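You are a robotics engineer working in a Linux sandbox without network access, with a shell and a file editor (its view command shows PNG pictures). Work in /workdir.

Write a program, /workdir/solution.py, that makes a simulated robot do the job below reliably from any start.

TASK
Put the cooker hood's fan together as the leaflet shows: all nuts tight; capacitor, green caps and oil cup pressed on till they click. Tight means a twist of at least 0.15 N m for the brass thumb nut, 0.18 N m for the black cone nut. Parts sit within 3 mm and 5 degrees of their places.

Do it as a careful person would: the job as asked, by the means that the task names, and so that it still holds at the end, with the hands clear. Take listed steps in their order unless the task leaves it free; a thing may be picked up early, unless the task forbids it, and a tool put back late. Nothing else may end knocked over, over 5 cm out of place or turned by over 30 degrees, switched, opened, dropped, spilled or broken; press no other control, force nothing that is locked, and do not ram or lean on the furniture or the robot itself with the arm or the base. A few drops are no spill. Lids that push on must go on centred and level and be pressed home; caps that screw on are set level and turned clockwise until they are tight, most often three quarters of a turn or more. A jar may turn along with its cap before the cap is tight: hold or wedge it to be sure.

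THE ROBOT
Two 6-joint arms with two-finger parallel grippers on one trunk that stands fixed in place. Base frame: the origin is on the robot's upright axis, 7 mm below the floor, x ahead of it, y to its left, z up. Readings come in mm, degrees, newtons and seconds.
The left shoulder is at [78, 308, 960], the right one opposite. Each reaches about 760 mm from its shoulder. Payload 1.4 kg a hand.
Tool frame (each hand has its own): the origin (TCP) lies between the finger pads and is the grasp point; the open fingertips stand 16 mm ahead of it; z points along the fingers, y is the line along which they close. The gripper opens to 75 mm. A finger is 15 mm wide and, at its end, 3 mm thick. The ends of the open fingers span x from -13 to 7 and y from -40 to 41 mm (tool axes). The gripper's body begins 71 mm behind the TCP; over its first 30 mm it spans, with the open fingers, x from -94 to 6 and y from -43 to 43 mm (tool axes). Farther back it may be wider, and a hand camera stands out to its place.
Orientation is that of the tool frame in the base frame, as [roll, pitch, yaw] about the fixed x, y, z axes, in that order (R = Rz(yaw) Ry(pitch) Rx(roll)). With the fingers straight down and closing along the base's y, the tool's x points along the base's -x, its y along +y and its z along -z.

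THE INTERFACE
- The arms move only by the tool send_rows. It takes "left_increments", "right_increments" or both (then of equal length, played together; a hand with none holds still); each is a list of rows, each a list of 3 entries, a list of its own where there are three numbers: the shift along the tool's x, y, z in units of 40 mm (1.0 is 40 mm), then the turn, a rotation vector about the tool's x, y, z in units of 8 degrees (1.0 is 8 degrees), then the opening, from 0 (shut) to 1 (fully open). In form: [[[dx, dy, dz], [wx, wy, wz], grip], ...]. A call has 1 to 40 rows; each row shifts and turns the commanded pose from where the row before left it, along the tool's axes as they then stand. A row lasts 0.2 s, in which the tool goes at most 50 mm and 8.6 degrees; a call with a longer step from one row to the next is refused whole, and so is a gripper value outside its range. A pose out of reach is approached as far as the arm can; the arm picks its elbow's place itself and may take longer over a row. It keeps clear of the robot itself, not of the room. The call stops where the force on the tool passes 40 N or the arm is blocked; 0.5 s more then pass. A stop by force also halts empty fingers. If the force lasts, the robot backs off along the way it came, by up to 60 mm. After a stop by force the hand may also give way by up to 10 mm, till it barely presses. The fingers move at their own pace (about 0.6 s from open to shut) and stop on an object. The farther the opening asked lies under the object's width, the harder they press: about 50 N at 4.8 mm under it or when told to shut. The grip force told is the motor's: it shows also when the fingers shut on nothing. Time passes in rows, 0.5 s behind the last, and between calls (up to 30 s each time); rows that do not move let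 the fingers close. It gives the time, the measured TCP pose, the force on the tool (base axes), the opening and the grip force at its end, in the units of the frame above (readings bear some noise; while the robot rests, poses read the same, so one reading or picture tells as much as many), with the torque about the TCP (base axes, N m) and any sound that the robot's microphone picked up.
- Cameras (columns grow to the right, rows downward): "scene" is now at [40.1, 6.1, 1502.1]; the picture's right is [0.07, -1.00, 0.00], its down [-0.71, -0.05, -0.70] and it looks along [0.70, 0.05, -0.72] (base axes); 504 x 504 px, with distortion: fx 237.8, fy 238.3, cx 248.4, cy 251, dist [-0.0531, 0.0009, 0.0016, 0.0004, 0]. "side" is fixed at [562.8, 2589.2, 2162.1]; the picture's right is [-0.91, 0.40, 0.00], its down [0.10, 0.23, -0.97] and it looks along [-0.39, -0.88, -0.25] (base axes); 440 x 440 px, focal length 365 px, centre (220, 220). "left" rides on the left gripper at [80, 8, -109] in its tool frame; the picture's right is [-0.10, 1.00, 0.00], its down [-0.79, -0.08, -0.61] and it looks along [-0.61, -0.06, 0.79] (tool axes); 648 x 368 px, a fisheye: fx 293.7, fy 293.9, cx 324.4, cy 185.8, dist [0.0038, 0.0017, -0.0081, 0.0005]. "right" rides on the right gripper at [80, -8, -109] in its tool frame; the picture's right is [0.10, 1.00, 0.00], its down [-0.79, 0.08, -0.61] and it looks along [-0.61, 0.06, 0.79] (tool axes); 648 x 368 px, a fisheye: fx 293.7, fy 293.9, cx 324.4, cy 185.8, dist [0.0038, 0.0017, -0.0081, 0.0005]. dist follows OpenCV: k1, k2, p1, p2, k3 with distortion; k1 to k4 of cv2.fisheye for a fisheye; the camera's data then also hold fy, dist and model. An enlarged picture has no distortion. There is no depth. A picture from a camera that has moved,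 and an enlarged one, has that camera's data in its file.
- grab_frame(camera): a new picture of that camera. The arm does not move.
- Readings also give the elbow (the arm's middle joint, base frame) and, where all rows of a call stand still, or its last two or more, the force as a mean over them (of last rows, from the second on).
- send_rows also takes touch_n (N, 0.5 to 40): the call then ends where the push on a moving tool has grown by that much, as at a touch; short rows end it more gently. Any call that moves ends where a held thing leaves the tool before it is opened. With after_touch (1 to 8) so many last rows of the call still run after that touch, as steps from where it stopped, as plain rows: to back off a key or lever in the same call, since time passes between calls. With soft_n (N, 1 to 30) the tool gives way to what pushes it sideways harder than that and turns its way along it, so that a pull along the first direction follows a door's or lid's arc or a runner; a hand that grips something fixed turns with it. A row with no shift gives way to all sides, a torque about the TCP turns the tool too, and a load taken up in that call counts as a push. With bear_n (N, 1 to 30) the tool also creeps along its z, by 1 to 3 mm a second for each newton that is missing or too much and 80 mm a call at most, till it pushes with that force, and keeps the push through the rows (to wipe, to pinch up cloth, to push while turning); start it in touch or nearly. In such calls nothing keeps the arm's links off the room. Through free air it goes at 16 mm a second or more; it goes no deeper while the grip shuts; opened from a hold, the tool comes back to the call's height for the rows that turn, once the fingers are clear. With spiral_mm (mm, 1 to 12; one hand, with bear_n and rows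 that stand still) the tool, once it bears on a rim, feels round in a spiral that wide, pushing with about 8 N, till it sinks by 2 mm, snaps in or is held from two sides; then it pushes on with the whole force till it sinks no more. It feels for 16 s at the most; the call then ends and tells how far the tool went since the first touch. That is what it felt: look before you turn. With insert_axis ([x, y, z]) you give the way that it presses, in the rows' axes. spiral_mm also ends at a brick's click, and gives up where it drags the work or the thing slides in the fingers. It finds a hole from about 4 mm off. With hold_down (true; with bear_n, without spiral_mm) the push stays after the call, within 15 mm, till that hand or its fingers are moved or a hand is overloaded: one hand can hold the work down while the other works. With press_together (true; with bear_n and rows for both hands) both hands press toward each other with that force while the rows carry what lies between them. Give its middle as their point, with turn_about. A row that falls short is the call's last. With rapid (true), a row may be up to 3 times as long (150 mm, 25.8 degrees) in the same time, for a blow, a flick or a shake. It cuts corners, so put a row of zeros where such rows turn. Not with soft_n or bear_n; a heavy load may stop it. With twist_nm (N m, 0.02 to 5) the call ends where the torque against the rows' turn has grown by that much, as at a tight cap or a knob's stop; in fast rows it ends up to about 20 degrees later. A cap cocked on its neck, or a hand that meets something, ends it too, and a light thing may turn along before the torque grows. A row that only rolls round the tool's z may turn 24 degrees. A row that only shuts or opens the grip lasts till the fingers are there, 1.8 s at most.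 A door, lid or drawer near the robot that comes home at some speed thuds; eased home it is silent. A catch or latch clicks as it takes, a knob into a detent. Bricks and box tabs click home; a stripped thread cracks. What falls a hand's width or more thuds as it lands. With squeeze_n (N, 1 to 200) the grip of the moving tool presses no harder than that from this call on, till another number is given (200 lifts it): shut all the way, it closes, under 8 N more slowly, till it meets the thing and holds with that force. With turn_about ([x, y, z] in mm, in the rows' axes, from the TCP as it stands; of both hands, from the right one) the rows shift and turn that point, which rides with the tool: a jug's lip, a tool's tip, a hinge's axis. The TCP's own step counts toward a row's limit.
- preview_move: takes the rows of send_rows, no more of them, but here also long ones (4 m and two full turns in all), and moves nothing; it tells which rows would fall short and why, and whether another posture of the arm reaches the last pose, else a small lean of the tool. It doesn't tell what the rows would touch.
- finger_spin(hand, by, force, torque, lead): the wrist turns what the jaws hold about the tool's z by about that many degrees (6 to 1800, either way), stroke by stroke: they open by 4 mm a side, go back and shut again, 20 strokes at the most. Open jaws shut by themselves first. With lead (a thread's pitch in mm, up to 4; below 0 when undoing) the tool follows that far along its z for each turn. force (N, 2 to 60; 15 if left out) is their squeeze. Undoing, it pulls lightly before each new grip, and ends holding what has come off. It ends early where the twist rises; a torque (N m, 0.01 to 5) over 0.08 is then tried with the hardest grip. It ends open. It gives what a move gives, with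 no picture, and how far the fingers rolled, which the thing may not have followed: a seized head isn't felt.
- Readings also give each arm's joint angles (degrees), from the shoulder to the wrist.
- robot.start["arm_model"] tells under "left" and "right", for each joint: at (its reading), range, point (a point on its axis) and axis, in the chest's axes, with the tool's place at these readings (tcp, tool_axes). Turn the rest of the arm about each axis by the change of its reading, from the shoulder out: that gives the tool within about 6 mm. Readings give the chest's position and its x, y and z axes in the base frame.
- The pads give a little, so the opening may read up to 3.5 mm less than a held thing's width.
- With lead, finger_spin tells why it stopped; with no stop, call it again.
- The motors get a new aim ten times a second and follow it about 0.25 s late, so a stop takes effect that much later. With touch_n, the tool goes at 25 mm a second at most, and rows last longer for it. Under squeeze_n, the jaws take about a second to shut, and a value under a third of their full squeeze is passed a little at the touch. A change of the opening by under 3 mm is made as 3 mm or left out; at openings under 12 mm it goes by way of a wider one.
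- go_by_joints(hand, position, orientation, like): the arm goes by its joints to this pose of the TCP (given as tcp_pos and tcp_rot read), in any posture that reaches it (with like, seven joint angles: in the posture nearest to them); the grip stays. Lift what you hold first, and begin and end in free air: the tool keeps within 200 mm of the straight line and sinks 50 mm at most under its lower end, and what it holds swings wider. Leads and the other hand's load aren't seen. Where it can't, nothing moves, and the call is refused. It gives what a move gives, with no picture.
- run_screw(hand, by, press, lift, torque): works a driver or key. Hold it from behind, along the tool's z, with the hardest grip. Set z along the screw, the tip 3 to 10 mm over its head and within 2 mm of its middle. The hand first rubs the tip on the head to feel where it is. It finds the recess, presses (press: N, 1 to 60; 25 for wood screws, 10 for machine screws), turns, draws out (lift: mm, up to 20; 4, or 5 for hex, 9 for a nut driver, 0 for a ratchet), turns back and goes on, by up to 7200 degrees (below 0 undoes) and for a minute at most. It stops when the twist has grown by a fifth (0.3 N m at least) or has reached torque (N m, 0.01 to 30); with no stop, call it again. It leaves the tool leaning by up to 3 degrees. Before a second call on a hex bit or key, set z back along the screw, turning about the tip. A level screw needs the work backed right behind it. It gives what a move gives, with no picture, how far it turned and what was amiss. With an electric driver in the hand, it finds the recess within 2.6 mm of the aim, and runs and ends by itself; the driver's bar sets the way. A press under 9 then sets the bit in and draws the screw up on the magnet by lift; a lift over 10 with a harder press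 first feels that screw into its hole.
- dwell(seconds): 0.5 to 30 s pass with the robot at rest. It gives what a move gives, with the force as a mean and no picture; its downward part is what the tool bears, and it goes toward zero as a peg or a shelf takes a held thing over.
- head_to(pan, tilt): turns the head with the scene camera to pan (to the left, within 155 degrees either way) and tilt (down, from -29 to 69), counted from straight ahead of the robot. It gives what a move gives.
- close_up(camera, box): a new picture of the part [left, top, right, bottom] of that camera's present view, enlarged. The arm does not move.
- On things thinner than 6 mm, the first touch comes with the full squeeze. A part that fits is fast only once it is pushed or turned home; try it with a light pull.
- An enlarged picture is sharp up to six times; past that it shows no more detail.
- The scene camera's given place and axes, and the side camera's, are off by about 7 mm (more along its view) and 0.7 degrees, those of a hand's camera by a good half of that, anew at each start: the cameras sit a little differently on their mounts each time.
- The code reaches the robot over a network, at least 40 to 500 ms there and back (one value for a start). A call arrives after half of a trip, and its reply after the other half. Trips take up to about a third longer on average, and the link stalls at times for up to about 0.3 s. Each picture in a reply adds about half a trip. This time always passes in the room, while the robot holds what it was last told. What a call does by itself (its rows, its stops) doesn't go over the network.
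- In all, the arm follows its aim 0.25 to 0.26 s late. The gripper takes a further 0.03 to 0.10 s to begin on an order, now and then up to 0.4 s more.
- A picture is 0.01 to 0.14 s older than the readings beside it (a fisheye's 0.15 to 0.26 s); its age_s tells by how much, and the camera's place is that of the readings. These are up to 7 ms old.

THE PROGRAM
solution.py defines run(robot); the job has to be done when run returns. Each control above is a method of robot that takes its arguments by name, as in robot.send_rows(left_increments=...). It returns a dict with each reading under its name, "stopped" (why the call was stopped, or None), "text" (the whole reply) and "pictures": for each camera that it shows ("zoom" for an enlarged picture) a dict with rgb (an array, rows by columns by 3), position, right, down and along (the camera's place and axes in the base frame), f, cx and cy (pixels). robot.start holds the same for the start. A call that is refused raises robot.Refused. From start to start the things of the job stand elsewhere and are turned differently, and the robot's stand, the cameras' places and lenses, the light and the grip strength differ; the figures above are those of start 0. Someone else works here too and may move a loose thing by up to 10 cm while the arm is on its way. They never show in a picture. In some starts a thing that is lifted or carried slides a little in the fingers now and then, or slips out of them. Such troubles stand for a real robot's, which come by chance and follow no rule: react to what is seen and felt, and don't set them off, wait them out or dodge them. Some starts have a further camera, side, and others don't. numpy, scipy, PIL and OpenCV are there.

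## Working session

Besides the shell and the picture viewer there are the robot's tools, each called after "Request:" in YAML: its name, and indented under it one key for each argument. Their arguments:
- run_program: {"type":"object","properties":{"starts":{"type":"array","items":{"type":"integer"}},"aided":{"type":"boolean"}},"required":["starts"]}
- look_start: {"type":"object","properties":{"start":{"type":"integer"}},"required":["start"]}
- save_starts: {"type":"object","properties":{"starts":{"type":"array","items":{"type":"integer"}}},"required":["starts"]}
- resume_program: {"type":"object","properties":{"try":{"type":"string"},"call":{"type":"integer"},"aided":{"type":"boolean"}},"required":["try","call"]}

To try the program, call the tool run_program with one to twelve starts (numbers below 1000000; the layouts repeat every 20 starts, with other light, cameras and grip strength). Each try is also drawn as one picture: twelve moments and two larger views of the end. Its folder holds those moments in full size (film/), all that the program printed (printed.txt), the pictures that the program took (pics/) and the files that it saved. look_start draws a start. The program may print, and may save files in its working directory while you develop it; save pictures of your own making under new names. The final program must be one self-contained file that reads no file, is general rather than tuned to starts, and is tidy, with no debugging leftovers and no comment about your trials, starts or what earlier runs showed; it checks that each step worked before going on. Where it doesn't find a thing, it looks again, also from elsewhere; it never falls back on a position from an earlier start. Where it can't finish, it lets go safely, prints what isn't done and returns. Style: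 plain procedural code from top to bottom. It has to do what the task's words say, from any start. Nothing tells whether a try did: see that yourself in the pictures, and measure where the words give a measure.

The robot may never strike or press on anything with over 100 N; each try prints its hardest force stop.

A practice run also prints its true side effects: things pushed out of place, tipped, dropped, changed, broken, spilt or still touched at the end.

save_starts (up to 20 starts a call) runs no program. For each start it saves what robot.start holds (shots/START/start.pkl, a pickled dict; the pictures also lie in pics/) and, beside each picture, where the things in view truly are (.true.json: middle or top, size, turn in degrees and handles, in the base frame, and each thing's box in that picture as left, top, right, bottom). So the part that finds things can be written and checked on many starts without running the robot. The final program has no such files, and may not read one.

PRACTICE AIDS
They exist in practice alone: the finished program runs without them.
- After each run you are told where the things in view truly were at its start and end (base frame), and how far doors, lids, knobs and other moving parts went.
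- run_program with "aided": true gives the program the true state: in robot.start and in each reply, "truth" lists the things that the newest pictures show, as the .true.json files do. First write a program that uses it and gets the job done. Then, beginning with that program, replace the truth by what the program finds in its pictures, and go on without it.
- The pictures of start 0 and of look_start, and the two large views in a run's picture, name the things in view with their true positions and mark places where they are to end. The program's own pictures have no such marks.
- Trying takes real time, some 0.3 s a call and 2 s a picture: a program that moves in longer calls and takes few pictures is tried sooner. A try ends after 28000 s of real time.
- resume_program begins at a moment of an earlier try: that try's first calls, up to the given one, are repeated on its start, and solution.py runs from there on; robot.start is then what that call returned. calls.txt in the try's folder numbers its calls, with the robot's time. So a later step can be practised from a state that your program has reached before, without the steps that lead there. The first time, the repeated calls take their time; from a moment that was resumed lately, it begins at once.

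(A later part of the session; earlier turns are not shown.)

```bash
cd /workdir && ls && wc -l src/*.py && cat tools/ed.py && cat tools/build.py && cat tmp/dv.py
```

```text
pics
runs
shots
solution.py
src
start0
tmp
tools
    82 src/base0.py
    81 src/exp0.py
    28 src/m0_head.py
   192 src/m1_geometry.py
   105 src/m2_shapes.py
   203 src/m3_arm.py
   167 src/m4_paths.py
   283 src/m5_vision.py
   146 src/m6_calibrate.py
   265 src/m7_find.py
   348 src/m8_handle.py
   334 src/m8b_seat.py
    71 src/m8c_screw.py
   129 src/m8d_plate.py
   144 src/m9_run.py
   118 src/vis0.py
  2696 total
def sub(f,a,b,n=1):
    p='/workdir/src/'+f+('' if f.endswith('.py') else '.py');s=open(p).read()
    assert s.count(a)>=1 and (n==0 or s.count(a)==n),(f,a,s.count(a))
    open(p,'w').write(s.replace(a,b))
def func(f,name,new):
    """replace a whole top-level function"""
    import re
    p='/workdir/src/'+f+('' if f.endswith('.py') else '.py');s=open(p).read()
    m=re.search(r'^def %s\(.*?(?=^\S|\Z)'%name,s,re.S|re.M);assert m,name
    tail='\n\n\n' if m.end()<len(s) else '\n'
    open(p,'w').write(s[:m.start()]+(new.strip('\n')+tail if new else '')+s[m.end():])
"""build.py [final] [extra files...]: concatenates src/m*.py into solution.py"""
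import sys,glob,re
def source(final=False,extra=()):
    s='\n\n'.join(open(f).read() for f in sorted(glob.glob('/workdir/src/m*.py'))+list(extra))
    if final:
        s='\n'.join(l for l in s.split('\n') if not l.rstrip().endswith('#DEV'));s=re.sub(r'\n{4,}','\n\n\n',s).rstrip()+'\n'
    return s
if __name__=='__main__':
    a=sys.argv[1:];s=source('final' in a,[f for f in a if f!='final']);compile(s,'solution.py','exec');open('/workdir/solution.py','w').write(s);print(s.count('\n'),'lines')
def save_state(name):
    note('STATE',name,'cpu',time.process_time())
    pickle.dump((ARM,{k:v for k,v in WORLD.items() if k!='robot'},DEV['calls'],DEV['n']),open('state_%s.pkl'%name,'wb'))
def resume(robot,run,name):
    a,w,c,n=pickle.load(open('/workdir/runs/%s/state_%s.pkl'%(run,name),'rb'));ARM.update(a);WORLD.update(w);WORLD['robot']=robot;DEV['calls']=0;DEV['n']=n
def stages(first,last):
    todo=[(k,pl) for k,(places,_,_) in STEPS.items() for pl in places]
    for i in range(first,last+1):
        note('==== STEP',i,todo[i][0]);mount(*todo[i]);save_state(str(i))
def guarded(f):
    try:f()
    except Exception:_note(traceback.format_exc());print('FAILED',traceback.format_exc()[-150:])
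_note=note
def note(*w):
    _note(*w)
    if w and w[0]=='==== STEP':DEV['step_at']=DEV['calls']
    if DEV.get('calls',0)-DEV.get('step_at',100)>DEV.get('limit',300) or DEV.get('calls',0)>1800:raise Exception('dev limit')
_run=run
def run(robot):guarded(lambda:_run(robot))
```

```bash
cd /workdir && cat src/m0_head.py src/m1_geometry.py src/m3_arm.py
```

```text
"""Puts the cooker hood's fan together as its leaflet shows.

The arms calibrate themselves on the back plate, find the parts with the hand
cameras and pull the plate within reach. Then each part is stood upright if need
be, picked, lined up by eye, seated, pressed or screwed home, and checked.

Lengths are in mm, angles in degrees, poses are 4 x 4 matrices in the base frame.
"""
import heapq
import itertools
import math
import pickle, time, traceback  #DEV

import cv2
import numpy as np

cv2.setNumThreads(1)  #DEV
np.set_printoptions(precision=2, suppress=True, linewidth=220)  #DEV
SIDE = {'left': 1.0, 'right': -1.0}
OTHER = {'left': 'right', 'right': 'left'}
UP = np.array([0.0, 0.0, 1.0])

ARM = {}     # for each hand: its readings, command, calibration and load
WORLD = {}   # the robot, the table, the mats, the plate and the parts
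DEV = {'n': 0, 'log': None, 'save': True}  #DEV
def note(*words):  #DEV
    DEV['log'] = DEV['log'] or open('log.txt', 'w')  #DEV
    print('%4.0f %4d' % (WORLD.get('clock', 0), DEV.get('calls', 0)), *[round(float(w), 2) if isinstance(w, (float, np.floating)) else w for w in words], file=DEV['log'], flush=True)  #DEV
# ---------------------------------------------------------------- geometry

def rot_x(angle):
    c, s = math.cos(math.radians(angle)), math.sin(math.radians(angle))
    return np.array([[1, 0, 0], [0, c, -s], [0, s, c]])


def rot_y(angle):
    c, s = math.cos(math.radians(angle)), math.sin(math.radians(angle))
    return np.array([[c, 0, s], [0, 1, 0], [-s, 0, c]])


def rot_z(angle):
    c, s = math.cos(math.radians(angle)), math.sin(math.radians(angle))
    return np.array([[c, -s, 0], [s, c, 0], [0, 0, 1]])


def pose(rotation, position=(0, 0, 0)):
    out = np.eye(4)
    out[:3, :3], out[:3, 3] = rotation, position
    return out


def shifted(frame, offset):
    return pose(frame[:3, :3], frame[:3, 3] + offset)


def turned_about(frame, point, rotation):
    return pose(rotation, point - rotation @ point) @ frame


def apply(frame, points):
    return np.asarray(points, float) @ frame[:3, :3].T + frame[:3, 3]


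def invert(frame):
    return pose(frame[:3, :3].T, -frame[:3, :3].T @ frame[:3, 3])


def rotation_of(vector):
    return cv2.Rodrigues(np.radians(np.asarray(vector, float)))[0]


def vector_of(rotation):
    return np.degrees(cv2.Rodrigues(rotation)[0].ravel())


def offset_pose(six):
    return pose(rotation_of(six[3:]), six[:3])


def difference(goal, frame):
    """The shift and the turn, in base axes, that take frame to goal."""
    return np.r_[goal[:3, 3] - frame[:3, 3], vector_of(goal[:3, :3] @ frame[:3, :3].T)]


def length(vector):
    return math.hypot(*vector)


def unit(vector):
    return np.asarray(vector, float) / max(length(vector), 1e-9)


def heading(vector):
    return math.degrees(math.atan2(vector[1], vector[0]))


def angle_between(a, b):
    return math.degrees(math.acos(max(-1.0, min(1.0, unit(a) @ unit(b)))))


def swing(a, b):
    """The shortest rotation that takes direction a to direction b."""
    return rotation_of(unit(np.cross(a, b)) * angle_between(a, b))


def tilt_of(frame):
    return angle_between(frame[:3, 2], UP)


def spread(*sigmas):
    """Covariance of a pose from the sigmas of its shift and turn."""
    return np.diag(np.square(sigmas, dtype=float))


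# -------------------------------------------------------------- kinematics

JOINT_LOW = np.array([-100.0, -60, 41, -83, 10, -112])
JOINT_HIGH = np.array([100.0, 110, 160, 83.5, 170, 112])
FINGERS_DOWN = np.diag([-1.0, 1.0, -1.0])
WRIST_TO_TCP = np.array([44.0, 0.0, 166.3])
CAMERA_MOUNT = {'left': pose(rot_z(95.585) @ rot_x(-37.728), [80.65, 6.7, -110.1]),
                'right': pose(rot_z(84.376) @ rot_x(-37.735), [79.27, -7.57, -110.3])}

# A calibration has four rows: the joints' zeros, their sag under the arm's weight,
# the error of the camera's mount and the error of the shoulder's place.
CALIBRATION_GUESS = np.array([[0, 0.4, 0.3, -1.4, 0, 0], [0, 0.3, 0, 0.3, -0.43, 0], [0] * 6, [0, 0, 0, 0, -1, 0]])
CALIBRATION_SIGMA = np.array([[1.2, 1.2, 1.2, 2.5, 2.5, 2.5], [0.3] * 6,
                              [3, 3, 10, 0.3, 0.3, 0.3], [6, 6, 6, 0.8, 0.8, 0.8]])


def shoulder(hand):
    return np.array([60.0, 300.0 * SIDE[hand], 960.0])


def forward(hand, q):
    """The tool's pose as the robot reckons it from these joint angles."""
    side = SIDE[hand]
    wrist = rot_y(q[1] + q[2] + q[3] - 180)
    tool = wrist @ rot_x(side * (q[4] - 90)) @ rot_z(side * q[5]) @ FINGERS_DOWN
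    place = (rot_y(q[1])[:, 2] * 264 + rot_y(q[1] + q[2] - 90) @ (245, 0, 60)
             - wrist[:, 2] * 74 + tool @ WRIST_TO_TCP + (20, 0, 0))
    slew = rot_z(-side * q[0])
    return pose(slew @ tool, slew @ place + shoulder(hand))


def inverse(hand, frame):
    """The inverse of forward, or None where the arm is too short."""
    side = SIDE[hand]
    wrist = frame[:3, 3] - frame[:3, :3] @ WRIST_TO_TCP - shoulder(hand)
    slew = heading(wrist)
    m = rot_z(-slew) @ frame[:3, :3] @ FINGERS_DOWN
    pitch = math.atan2(m[0, 2], m[2, 2])
    out = length(wrist[:2]) + 74 * math.sin(pitch) - 20
    high = wrist[2] + 74 * math.cos(pitch)
    forearm = math.hypot(245, 60)
    cosine = (out ** 2 + high ** 2 - 264 ** 2 - forearm ** 2) / (2 * 264 * forearm)
    if abs(cosine) > 1:
        return None
    elbow = math.acos(cosine)
    upper = math.atan2(out, high) - math.atan2(forearm * math.sin(elbow), 264 + forearm * cosine)
    lower = elbow + math.atan2(60, 245)
    roll = math.atan2(-m[1, 2], math.hypot(m[1, 0], m[1, 1]))
    angles = np.degrees([0, upper, lower, pitch + math.pi - upper - lower,
                         math.pi / 2 + side * roll, side * math.atan2(m[1, 0], m[1, 1])])
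    angles[0] = -side * slew
    return angles


def weight_on(q):
    """How hard the arm's own weight loads each joint, in rough units."""
    pitch, roll = math.radians(q[1] + q[2] + q[3] - 180), math.radians(q[4] - 90)
    upper, lower = math.sin(math.radians(q[1])), math.sin(math.radians(q[1] + q[2] - 13.76))
    wrist = -math.sin(pitch) * math.cos(roll)
    return np.array([0, upper + 0.6 * lower + 0.15 * wrist, lower + 0.25 * wrist, wrist,
                     math.sin(roll) * math.cos(pitch), 0])


def shoulder_error(hand, calibration):
    error = calibration[3]
    return shifted(turned_about(np.eye(4), shoulder(hand), rotation_of(error[3:])), error[:3])


def true_tool(hand, calibration, q):
    """Where the tool really is when the joints read q."""
    angles = q + calibration[0] + calibration[1] * weight_on(q)
    return shoulder_error(hand, calibration) @ forward(hand, angles)


def camera_mount(hand, calibration):
    return CAMERA_MOUNT[hand] @ offset_pose(calibration[2])


def tool_at(hand, q):
    return true_tool(hand, ARM[hand]['calibration'], q)


def tool_now(hand):
    return tool_at(hand, ARM[hand]['q'])


def joints_for(hand, frame, room=0.0):
    """The readings at which the tool really is at frame, or None if out of reach."""
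    calibration = ARM[hand]['calibration']
    q = inverse(hand, invert(shoulder_error(hand, calibration)) @ frame)
    if q is None:
        return None
    q = q - calibration[0]
    q = q - calibration[1] * weight_on(q)
    return q if room_in_joints(q) >= room else None


def room_in_joints(q):
    return min((q - JOINT_LOW).min(), (JOINT_HIGH - q).min())


def jacobian(hand, q, point):
    """Shift and turn, per degree of each joint, of a point given in the tool's frame."""
    frames = [forward(hand, q + step) @ pose(np.eye(3), point)
              for step in np.vstack([np.zeros(6), 0.05 * np.eye(6)])]
    return np.array([difference(frame, frames[0]) for frame in frames[1:]]).T / 0.05
# -------------------------------------------------------------- arm control

STIFFNESS = np.array([80.0, 80, 80, 10, 10, 10])      # N m for each radian
REST_BIAS = np.array([0, -0.2, -0.3, 0, 0, 0])
PAD = np.array([0.0, 0.0, 10.0])       # the middle of the finger pads, in the tool's frame
GEAR_GIVE = np.array([0.17, 0.04, 0, 0.03, 0.14, 0.11])


def take_readings(reply):
    WORLD['clock'] = reply['clock']  #DEV
    DEV['calls'] = DEV.get('calls', -1) + 1  #DEV
    for hand, arm in ARM.items():
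        q = np.delete(np.array(reply[hand + '_joint angles']), 2)
        lever = jacobian(hand, q, (0, 0, 0))[:3]
        miss = reply[hand + '_tcp_pos'] - forward(hand, q)[:3, 3]
        store_joints(hand, q + np.linalg.solve(lever.T @ lever + 3 * np.eye(6), lever.T @ miss))
        arm['read'] = reply[hand + '_tcp_pos'], reply[hand + '_tcp_rot']
        arm['width'] = reply[hand + '_width']
        arm['force'] = np.array(reply[hand + '_contact_force'])
        arm['torque'] = np.array(reply[hand + '_wrist_torque'])


def drag(hand, q):
    """By how much each joint trails its command while it slides."""
    return np.array([0.42, 0.4 + 1.2 * abs(weight_on(q)[1]), 1.15, 1.3, 1.0, 0.9]) + 0.2 * np.abs(load_sag(hand, q))


def store_joints(hand, q):
    """Keeps the joint angles, less what the gears give under the present command."""
    arm = ARM[hand]
    strain = arm.setdefault('aim', q) - q - REST_BIAS
    arm['q'] = q - GEAR_GIVE * np.clip(strain / drag(hand, q), -1, 1)


def go_by_joints(hand, position, orientation):
    """A move that also sets the command anew, so that it is known again."""
    roll, pitch, yaw = orientation
    aim = inverse(hand, pose(rot_z(yaw) @ rot_y(pitch) @ rot_x(roll), position))
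    try:
        reply = WORLD['robot'].go_by_joints(hand=hand, position=list(position), orientation=list(orientation))
    except WORLD['robot'].Refused:
        note('REFUSED go_by_joints', traceback.format_exc()[-200:])  #DEV
        ARM[hand]['aim'] = ARM[hand]['q']
        return
    ARM[hand]['aim'] = ARM[hand]['q'] if aim is None else aim
    take_readings(reply)


def send(hand, aims, **options):
    """Plays joint commands as rows, and tells whether they all ran."""
    arm = ARM[hand]
    fine = [arm['aim']]
    for aim in aims:
        step = difference(forward(hand, aim), forward(hand, fine[-1]))
        pieces = 1 + int(max(length(step[:3]) / 46, length(step[3:]) / 8.3))
        fine += list(np.linspace(fine[-1], aim, pieces + 1)[1:])
    frames = [forward(hand, aim) for aim in fine]
    steps = [invert(a) @ b for a, b in zip(frames, frames[1:])]
    rows = [[(step[:3, 3] / 40).tolist(), (vector_of(step[:3, :3]) / 8).tolist(), float(arm['opening']) / 75]
            for step in steps]
    arm['aim'] = fine[-1]
    for first in range(0, len(rows), 40):
        reply = WORLD['robot'].send_rows(**{hand + '_increments': rows[first:first + 40]}, **options)
        take_readings(reply)
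        WORLD['clicked'] |= 'click' in reply['text'] or 'snap' in reply['text']
        WORLD['stop'] = reply['stopped'] or ''
        odd = [l for l in reply['text'].split('\n') if not l.startswith(('left_', 'right_', 'chest', 'head', 'clock', 'right joints', 'left joints'))]  #DEV
        if odd: note('REPLY', hand, odd)  #DEV
        if reply['stopped'] or 'out of reach' in reply['text']:
            go_by_joints(hand, *arm['read'])
            return False
    return True


def lean(hand, q, force, point=None):
    """The extra command with which a point of the tool, by default its load's foot, pushes with this force."""
    if point is None:
        point = ARM[hand]['hold'][:3, 3] if ARM[hand]['part'] else PAD
    return jacobian(hand, q, point)[:3].T @ force * math.degrees(1) ** 2 / 1000 / STIFFNESS


def sag_per_newton(hand, q):
    return lean(hand, q, UP, apply(ARM[hand]['hold'], SHAPES[ARM[hand]['part']['kind']]['centre']))


def load_sag(hand, q):
    part = ARM[hand]['part']
    return part['weight'] * sag_per_newton(hand, q) if part and 'weight' in part else 0


def at_rest(hand, q):
    """The command that holds the joints, and the load, at q without pulling them either way."""
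    return q + REST_BIAS + load_sag(hand, q)


def leading_aims(hand, path):
    """Commands that run ahead of a joint path by just what friction takes."""
    q = ARM[hand]['q']
    way = np.clip((ARM[hand]['aim'] - at_rest(hand, q)) / drag(hand, q), -1, 1)
    aims = []
    for last, q in zip([q] + list(path), path):
        way = np.clip(way + (q - last) / 0.3, -1, 1)
        aims.append(at_rest(hand, q) + way * drag(hand, q))
    return aims


def follow(hand, path):
    aims = leading_aims(hand, path)
    done = send(hand, aims + [aims[-1], at_rest(hand, path[-1])])  #DEV
    if ARM[hand]['part'] and 'weight' in ARM[hand]['part']: note('residual', path[-1] - ARM[hand]['q'], sag_per_newton(hand, path[-1]))  #DEV
    return done  #DEV
    return send(hand, aims + [aims[-1], at_rest(hand, path[-1])])


def paced(hand, corners, speed, turn=7.8):
    """Rows along joint-space corners, of at most speed mm and turn degrees each, easing in and out."""
    dense = [corners[0]] + [q for a, b in zip(corners, corners[1:]) for q in np.linspace(a, b, 9)[1:]]
    frames = [forward(hand, q) for q in dense]
    steps = [difference(b, a) for a, b in zip(frames, frames[1:])]
    times = np.cumsum([0] + [max(length(s[:3]) / speed, length(s[3:]) / turn, 1e-6) for s in steps])
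    count = math.ceil(times[-1] + 2)
    rates = np.minimum(np.minimum(np.arange(1, count + 1) / 2, np.arange(count, 0, -1) / 3.3 - 0.12), 1)
    moments = np.cumsum(rates) / rates.sum() * times[-1]
    return list(np.array([np.interp(moments, times, column) for column in np.array(dense).T]).T)


def straight(hand, start, goal):
    """Joint angles along a straight line, as far as the arm reaches."""
    step = difference(goal, start)
    count = 1 + int(max(length(step[:3]) / 12, length(step[3:]) / 5))
    frames = [pose(rotation_of(step[3:] * t) @ start[:3, :3], start[:3, 3] + step[:3] * t)
              for t in np.linspace(0, 1, count + 1)[1:]]
    return list(itertools.takewhile(lambda q: q is not None, (joints_for(hand, f, -2.5) for f in frames)))


def glide(hand, goal, speed=12):
    """Moves the tool along a straight line."""
    corners = straight(hand, tool_now(hand), goal)
    return bool(corners) and follow(hand, paced(hand, [ARM[hand]['q']] + corners, speed))


def bear_along(hand, goal, force, speed):
    """Moves the tool along a straight line while it pushes with a force."""
    path = paced(hand, [ARM[hand]['q']] + straight(hand, tool_now(hand), goal), speed)
    return send(hand, [aim + lean(hand, q, force) for q, aim in zip(path, leading_aims(hand, path))])


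def push(hand, *forces):
    """Lets the held part, or the fingertips, push with these forces in turn."""
    arm = ARM[hand]
    aims = [arm['aim']]
    for force in forces:
        strain = lean(hand, arm['q'], force)
        sliding = np.clip(strain, -1, 1) * (1 if force[2] < -1 else np.array([0, 0, 0, 1, 1, 1]))
        aim = at_rest(hand, arm['q']) + strain + sliding * drag(hand, arm['q'])
        aims += list(np.linspace(aims[-1], aim, 4)[1:]) + [aim]
    return send(hand, aims[1:])


def nudge(hand, step):
    """Shifts sticking joints by fractions of a degree, with one short kick. Slew and elbow keep their command."""
    arm = ARM[hand]
    before = arm['q']
    anchor = np.clip(arm['aim'] - at_rest(hand, before), -1, 1) * (1, 0, 1, 0, 0, 0)
    if np.abs(step).max() > 1:
        aims = leading_aims(hand, [before + step * t for t in (0.5, 0.85, 1, 1)])
        send(hand, [np.where(step, aim, at_rest(hand, before) + anchor) for aim in aims + [at_rest(hand, before + step)]])
        return
    way = np.sign(step) * (np.abs(step) > 0.04)
    which = (way > 0).astype(int), np.arange(6)
    kick = way * (drag(hand, before) + arm['stiction'][which] + 2.1 * np.abs(step))
    send(hand, [at_rest(hand, before) + anchor + kick, at_rest(hand, before + step) + anchor])
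    short = way * (before + step - arm['q'])
    note('nudge', step, arm['q'] - before)  #DEV
    arm['stiction'][which] = np.clip(arm['stiction'][which] + np.clip(0.8 * short, -0.25, 0.25), -0.8, 2)


def correction(hand, error, point, yaw_lever=0.0):
    """The step of the shoulder and the wrist joints that removes a small error."""
    weights = np.array([1, 1, 1, 0, 0, math.radians(yaw_lever)])
    joints = [1, 3, 4, 5] if yaw_lever else [1, 3, 4]
    lever = jacobian(hand, ARM[hand]['q'], point)[:, joints] * weights[:, None]
    step = np.zeros(6)
    step[joints] = np.linalg.solve(lever.T @ lever + 0.02 * np.eye(len(joints)), lever.T @ (weights * error))
    return step


def trim(hand, goal, within=1.2, tries=4):
    """Brings the TCP the last millimetres to its goal."""
    for _ in range(tries):
        error = difference(goal, tool_now(hand))
        if length(error[:3]) < within:
            break
        nudge(hand, np.clip(correction(hand, error, (0, 0, 0)), -2, 2))


def set_jaws(hand, opening, squeeze=200):
    ARM[hand]['opening'] = min(75, opening)
    send(hand, [ARM[hand]['aim']] * (2 if squeeze == 200 else 4), squeeze_n=squeeze)


def relax(hand):
    send(hand, [at_rest(hand, ARM[hand]['q'])])
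```

```bash
cd /workdir && cat src/m2_shapes.py src/m4_paths.py
```

```text
# ------------------------------------------------------------------ shapes

def circle(radius, step):
    count = max(8, int(2 * math.pi * radius / step))
    angles = (np.arange(count) + 0.37) * 2 * math.pi / count
    return np.c_[np.cos(angles), np.sin(angles), np.zeros(count)]


def spaced(a, b, step):
    a, b = np.array(a, float), np.array(b, float)
    count = max(1, round(length(b - a) / step))
    return a + ((np.arange(count) + 0.5) / count)[:, None] * (b - a)


def box_corners(box):
    return np.array(list(itertools.product(*zip(*box))))


def make_shape(lathes, blocks=(), step=1.0):
    """A solid of turned pieces (centre, profile of radius and height) and blocks (low, high, yaw).

    It holds its creases and walls, which cameras see, and a skin of points for the
    hands to keep clear of.
    """
    cones, creases, tangents, walls, skin = [], [], [], [], []
    for (x, y), profile in lathes:
        profile = np.array(profile, float)
        for i, (radius, z) in enumerate(profile):
            ends = i in (0, len(profile) - 1)
            sharp = ends or angle_between(profile[i] - profile[i - 1], profile[i + 1] - profile[i]) > 32
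            if radius and sharp and not (i and np.array_equal(profile[i], profile[0])):
                ring = circle(radius, min(step, radius / 2.5))
                creases.append(ring * radius + (x, y, z))
                tangents.append(np.cross(UP, ring) * 2 * math.pi * radius / len(ring))
            skin.append(circle(radius, step + 3) * radius + (x, y, z))
        for a, b in zip(profile, profile[1:]):
            cones.append((x, y, *a, *b))
            skin += [circle(r, 2 * step + 4) * r + (x, y, z) for r, z in spaced(a, b, 2 * step + 4)]
            if a[1] != b[1]:
                levels = spaced(a, b, step)
                walls += [(x, y, r, z, (b[0] - a[0]) / (b[1] - a[1]), abs(b[1] - a[1]) / len(levels))
                          for r, z in levels]
    blocks = [(np.array(low), np.array(high), rot_z(yaw)) for low, high, yaw in blocks]
    for low, high, turn in blocks:
        for a, b in itertools.combinations(box_corners((low, high)), 2):
            if np.count_nonzero(a - b) == 1:
                line = spaced(a, b, step) @ turn.T
                beside = line[:, None] + box_corners(0.05 * np.outer((-1, 1), a == b)) @ turn.T
                filled = np.any([((lo < beside @ r) & (beside @ r < hi)).all(axis=2) for lo, hi, r in blocks], axis=0)
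                creases.append(line[filled.sum(axis=1) % 4 > 0])
                tangents.append(np.tile(turn @ (b - a) / len(line), (len(creases[-1]), 1)))
                skin.append(np.vstack([a, b, spaced(a, b, step + 3)]) @ turn.T)
    skin = np.vstack(skin)
    centre = np.array([0, 0, skin[:, 2].max() / 2])
    return {'cones': np.reshape(cones, (-1, 6)), 'walls': np.reshape(walls, (-1, 6)), 'blocks': blocks,
            'creases': np.vstack(creases), 'tangents': np.vstack(tangents), 'skin': skin,
            'centre': centre, 'height': skin[:, 2].max(), 'girth': np.hypot(*skin.T[:2]).max(),
            'size': np.linalg.norm(skin - centre, axis=1).max()}


def tube(inner, outer, bottom, top):
    return [(inner, bottom), (outer, bottom), (outer, top), (inner, top), (inner, bottom)]


AXIS = (0.0, 0.0)
STUD_ANGLES, POST_ANGLES = (90, 210, 330), (20, 160, 270)
STUDS = [tuple(62 * rot_z(angle)[:2, 0]) for angle in STUD_ANGLES]
POSTS = [tuple(100 * rot_z(angle)[:2, 0]) for angle in POST_ANGLES]
PLATE_SLAB = np.array([115.55, 110.6, 11.4])
MAT_HEIGHT = 10.0

SHAPES = {
    'plate': make_shape(
        [(post, [(4.95, 12), (4.95, 117.7), (2.9, 117.7), (2.9, 130.6), (2, 131.6), (0, 131.6)]) for post in POSTS]
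        + [(stud, [(2.65, 12), (2.65, 36.6), (1.9, 37.6), (0, 37.6)]) for stud in STUDS],
        [((-115.55, -110.6, 4.8), PLATE_SLAB, 0),
         ((69.4, -98.5, 12.6), (110, -94.45, 22.5), 0), ((69.4, -75.55, 12.6), (110, -71.5, 22.5), 0),
         ((69.4, -98.5, 12.6), (73.35, -71.5, 22.5), 0), ((106.05, -98.5, 12.6), (110, -71.5, 22.5), 0)], 3.5),
    'capacitor': make_shape([], [((-16, -9, 0), (16, 9, 34), 0)], 1.5),
    'rubber mount': make_shape([(AXIS, tube(3.5, 10, 0, 12))]),
    'motor': make_shape(
        [(AXIS, [(0, 0), (26, 0), (26, 31), (4, 31), (4, 65), (3, 65), (3, 72), (2, 73), (0, 73)])]
        + [(stud, tube(3.8, 11, 0, 4)) for stud in STUDS],
        [((15, -9, 0), (56, 9, 4), angle) for angle in STUD_ANGLES], 2),
    'thumb nut': make_shape(
        [(AXIS, [(3.35, 0), (7, 0), (7, 7), (11.1, 7), (11.1, 17.3), (10.6, 18), (3.35, 18), (3.35, 0)])]),
    'spacer': make_shape([(AXIS, tube(4.4, 9, 0, 12))]),
    'impeller': make_shape(
        [(AXIS, [(4.4, 0), (64, 0), (64, 3), (12, 3), (12, 18), (4.4, 18), (4.4, 0)]),
         (AXIS, [(64, 3), (64, 42), (54, 42)])], step=2.5),
    'cone nut': make_shape(
        [(AXIS, [(0, 14), (4, 14), (4, 0), (13.95, 0.5), (13.95, 14.9)]),
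         (AXIS, [(13.85, 14.9), (10.35, 23.7), (9.55, 24.8), (3.25, 29.6), (2.25, 30), (0, 30)])]),
    'housing': make_shape(
        [(AXIS, [(78, 104), (78, 0), (81, 0), (81, 108), (53, 108), (53, 122), (50, 122), (50, 105)])]
        + [(post, tube(3.9, 11.1, 105, 108)) for post in POSTS],
        [((-27.9, 75, 61), (27.9, 114.3, 104.4), 0)]
        + [((80, -9, 105.2), (93, 9, 107.4), angle) for angle in POST_ANGLES], 3),
    'green cap': make_shape([(AXIS, [(0, 12), (3.4, 12), (3.4, 0), (8, 0), (8, 16), (6, 18), (0, 18)])]),
    'grease guard': make_shape(
        [(AXIS, [(47.5, 0), (48.5, 8.5), (55, 8.5), (55, 11.5), (44.8, 11.5), (24.5, 23.9), (24.5, 27.5),
                 (17.9, 27.5), (17.9, 40.9), (17.5, 42), (0, 42)])], step=2.5),
    'oil cup': make_shape(
        [(AXIS, [(0, 26), (18.5, 26), (18.5, 0), (23, 0), (23, 26), (20, 29), (0, 29)])], step=1.5),
}
# ------------------------------------------------------------ keeping clear

# The gripper's body, its motor and wrist, the camera's stalk and the camera.
HAND_BOXES = np.array([[(-96, -45, -103), (8, 45, -66)], [(-79, -35, -215), (-9, 35, -101)],
                       [(-12, -15, -128), (80, 15, -112)],
                       [(78, -23, -139), (98, 23, -100)], [(69, -23, -129), (107, 23, -109)]], float)
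FINGER_DEPTHS = np.array([0, 3, 8, 14, 27.6, 56, 66, 73, 87])           # back from the tip
FINGER_THICKNESS = np.array([2.3, 3, 3.9, 4.9, 7.3, 19.4, 23.6, 27, 27])
FINGER_BACK = np.array([-6.3, -8.4, -11.8, -16, -25.3, -45, -59, -93, -93])
FINGER_TIP = 16.0
HOME = np.array([-25.0, -15, 100, 75, 90, 0])
BODY_CORNERS = np.vstack([box_corners(box) for box in HAND_BOXES])
FINGER_CORNERS = np.array([(x, y, FINGER_TIP - depth)
                           for depth, thickness, back in zip(FINGER_DEPTHS, FINGER_THICKNESS, FINGER_BACK)
                           for x in (7, 0, back) for y in (0, thickness)])


def finger_corners(width, side):
    return (FINGER_CORNERS + (0, width / 2, 0)) * (1, side, 1)


def gap_to_hand(points, width):
    """Least distance from the hand to points given in the tool's frame."""
    points = points[(np.abs(points - (5, 0, -100)) < (130, 95, 145)).all(axis=1)]
    if not len(points):
        return 25.0
    x, out, depth = points[:, 0], np.abs(points[:, 1]) - width / 2, FINGER_TIP - points[:, 2]
    fingers = np.max([-depth, x - 7, (np.interp(depth, FINGER_DEPTHS, FINGER_BACK) - x) * 0.82, -out,
                      out - np.interp(depth, FINGER_DEPTHS, FINGER_THICKNESS), depth - 87], axis=0)
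    boxes = np.maximum(HAND_BOXES[:, :1] - points, points - HAND_BOXES[:, 1:]).max(axis=2)
    return min(fingers.min(), boxes.min())


def gap_to_robot(points):
    """Least distance to the room that the robot keeps free round its crossbar and its shoulders."""
    x, y, z = points[:, 0], np.abs(points[:, 1]) - 300, points[:, 2]
    crossbar = np.sqrt((x - 30) ** 2 + np.maximum(y, 0) ** 2 + (z - 800) ** 2).min() - 200
    return min(crossbar, np.sqrt((x - 60) ** 2 + y ** 2 + (z - 920) ** 2).min() - 110)


def slabs():
    """The low things that lie on the table, each as its pose and its far top corner."""
    return WORLD['mats'] + [(WORLD['plate']['pose'], PLATE_SLAB)]


def gap_to_ground(points):
    """Least distance to table, mats and plate; from above, 2 mm closer counts as the same."""
    gap = points[:, 2].min() - WORLD['table'] + 2
    for frame, corner in slabs():
        local = apply(invert(frame), points)
        beside = (np.abs(local[:, :2]) - corner[:2]).max(axis=1)
        gap = min(gap, np.maximum(beside, local[:, 2] - corner[2] + 2).min())
    return gap


def pose_of(thing):
    """A fitted part rides with the plate."""
    return WORLD['plate']['pose'] @ thing['seat'] if 'seat' in thing else thing['pose']


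def middle_of(thing):
    return apply(pose_of(thing), SHAPES[thing['kind']]['centre'])


def reach_to(hand, thing):
    return length((middle_of(thing) - shoulder(hand))[:2])


def things(*but):
    """All known things that no hand holds."""
    left_out = [id(thing) for thing in but] + [id(arm['part']) for arm in ARM.values()]
    return [thing for thing in [WORLD['plate']] + WORLD['parts'] if id(thing) not in left_out]


def obstacles(*but, near=None):
    skins = [apply(pose_of(thing), SHAPES[thing['kind']]['skin']) for thing in things(*but)]
    points = np.vstack(skins + [WORLD['walls']])
    return points if near is None else points[np.linalg.norm(points - near, axis=1) < 230]


def clearance(tool, width, points, load=None):
    """Least distance of the hand, and of its load (shape and hold), from everything."""
    local = apply(invert(tool), points)
    corners = apply(tool, np.vstack([BODY_CORNERS, finger_corners(width, 1), finger_corners(width, -1)]))
    gap = min(gap_to_hand(local, width), gap_to_ground(corners), gap_to_robot(corners))
    if load:
        shape, hold = load
        x, y, z = apply(invert(hold), local).T
        around = np.max([np.hypot(x, y) - shape['girth'], -z, z - shape['height']], axis=0)
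        gap = min(gap, around.min(initial=99), gap_to_ground(apply(tool @ hold, shape['skin'][::5])))
    return gap


def load_of(hand):
    part = ARM[hand]['part']
    return part and (SHAPES[part['kind']], ARM[hand]['hold'])


def stepping_stones(hand, q):
    """Postures above and nearer than q, through which a path may go."""
    tool = tool_at(hand, q)
    outward = rot_z(-SIDE[hand] * q[0])
    stones = [np.r_[q[0], -5, 85, 60, 90, q[5] / 2], np.r_[q[0], HOME[1:]]]
    for rise, back in ((30, 0), (70, 0), (120, 0), (50, 60), (130, 60), (200, 40), (200, 130)):
        for pitch in (0, 8, 16, 28, 45):
            leaning = turned_about(tool, tool[:3, 3], rotation_of(-pitch * outward[:, 1]))
            stone = joints_for(hand, shifted(leaning, rise * UP - back * outward[:, 0]), 2)
            if stone is not None:
                stones.append(stone)
                break
    return stones


def find_path(hand, goal, margin):
    """The shortest clear way over stepping stones, as joint-space corners, or None."""
    arm = ARM[hand]
    points, load, width = obstacles(), load_of(hand), max(arm['width'], arm['opening'])
    nodes = [arm['q'], goal] + stepping_stones(hand, arm['q']) + stepping_stones(hand, goal)
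    frames = [tool_at(hand, q) for q in nodes]
    ends = [(frame[:3, 3], clearance(frame, width, points, load) - 1) for frame in frames[:2]]

    def span(i, j):
        step = difference(frames[i], frames[j])
        return length(step[:3]) + 2 * length(step[3:])

    def is_clear(i, j):
        for q in np.linspace(nodes[i], nodes[j], 2 + int(span(i, j) / 14))[1:]:
            tool = tool_at(hand, q)
            needed = min([margin] + [gap + 0.2 * length(tool[:3, 3] - end) for end, gap in ends])
            if clearance(tool, width, points, load) < needed:
                return False
        return True

    queue, reached = [(0.0, 0.0, [0])], set()
    while queue:
        _, cost, route = heapq.heappop(queue)
        here = route[-1]
        if here in reached or (here and not is_clear(route[-2], here)):
            continue
        if here == 1:
            return [nodes[i] for i in route]
        reached.add(here)
        for there in set(range(len(nodes))) - reached:
            total = cost + span(here, there) + 20
            heapq.heappush(queue, (total + span(there, 1), total, route + [there]))
    return None


def travel(hand, goal):
    """Takes an arm to these joint angles, clear of all known things and of the other arm."""
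    if goal is not HOME and np.abs(ARM[OTHER[hand]]['q'] - HOME).max() > 10:
        travel(OTHER[hand], HOME)
    for _ in range(2):
        corners = find_path(hand, goal, 22) or find_path(hand, goal, 8)
        if not corners: note('NO PATH', hand, ARM[hand]['q'], goal)  #DEV
        if not corners or follow(hand, paced(hand, corners, 40)):
            return bool(corners)
        if ARM[hand]['part'] and not is_holding(hand):
            break
        glide(hand, shifted(tool_now(hand), (8, 0, 35)))
    return False


def park():
    for hand in SIDE:
        if np.abs(ARM[hand]['q'] - HOME).max() > 10:
            travel(hand, HOME)
```

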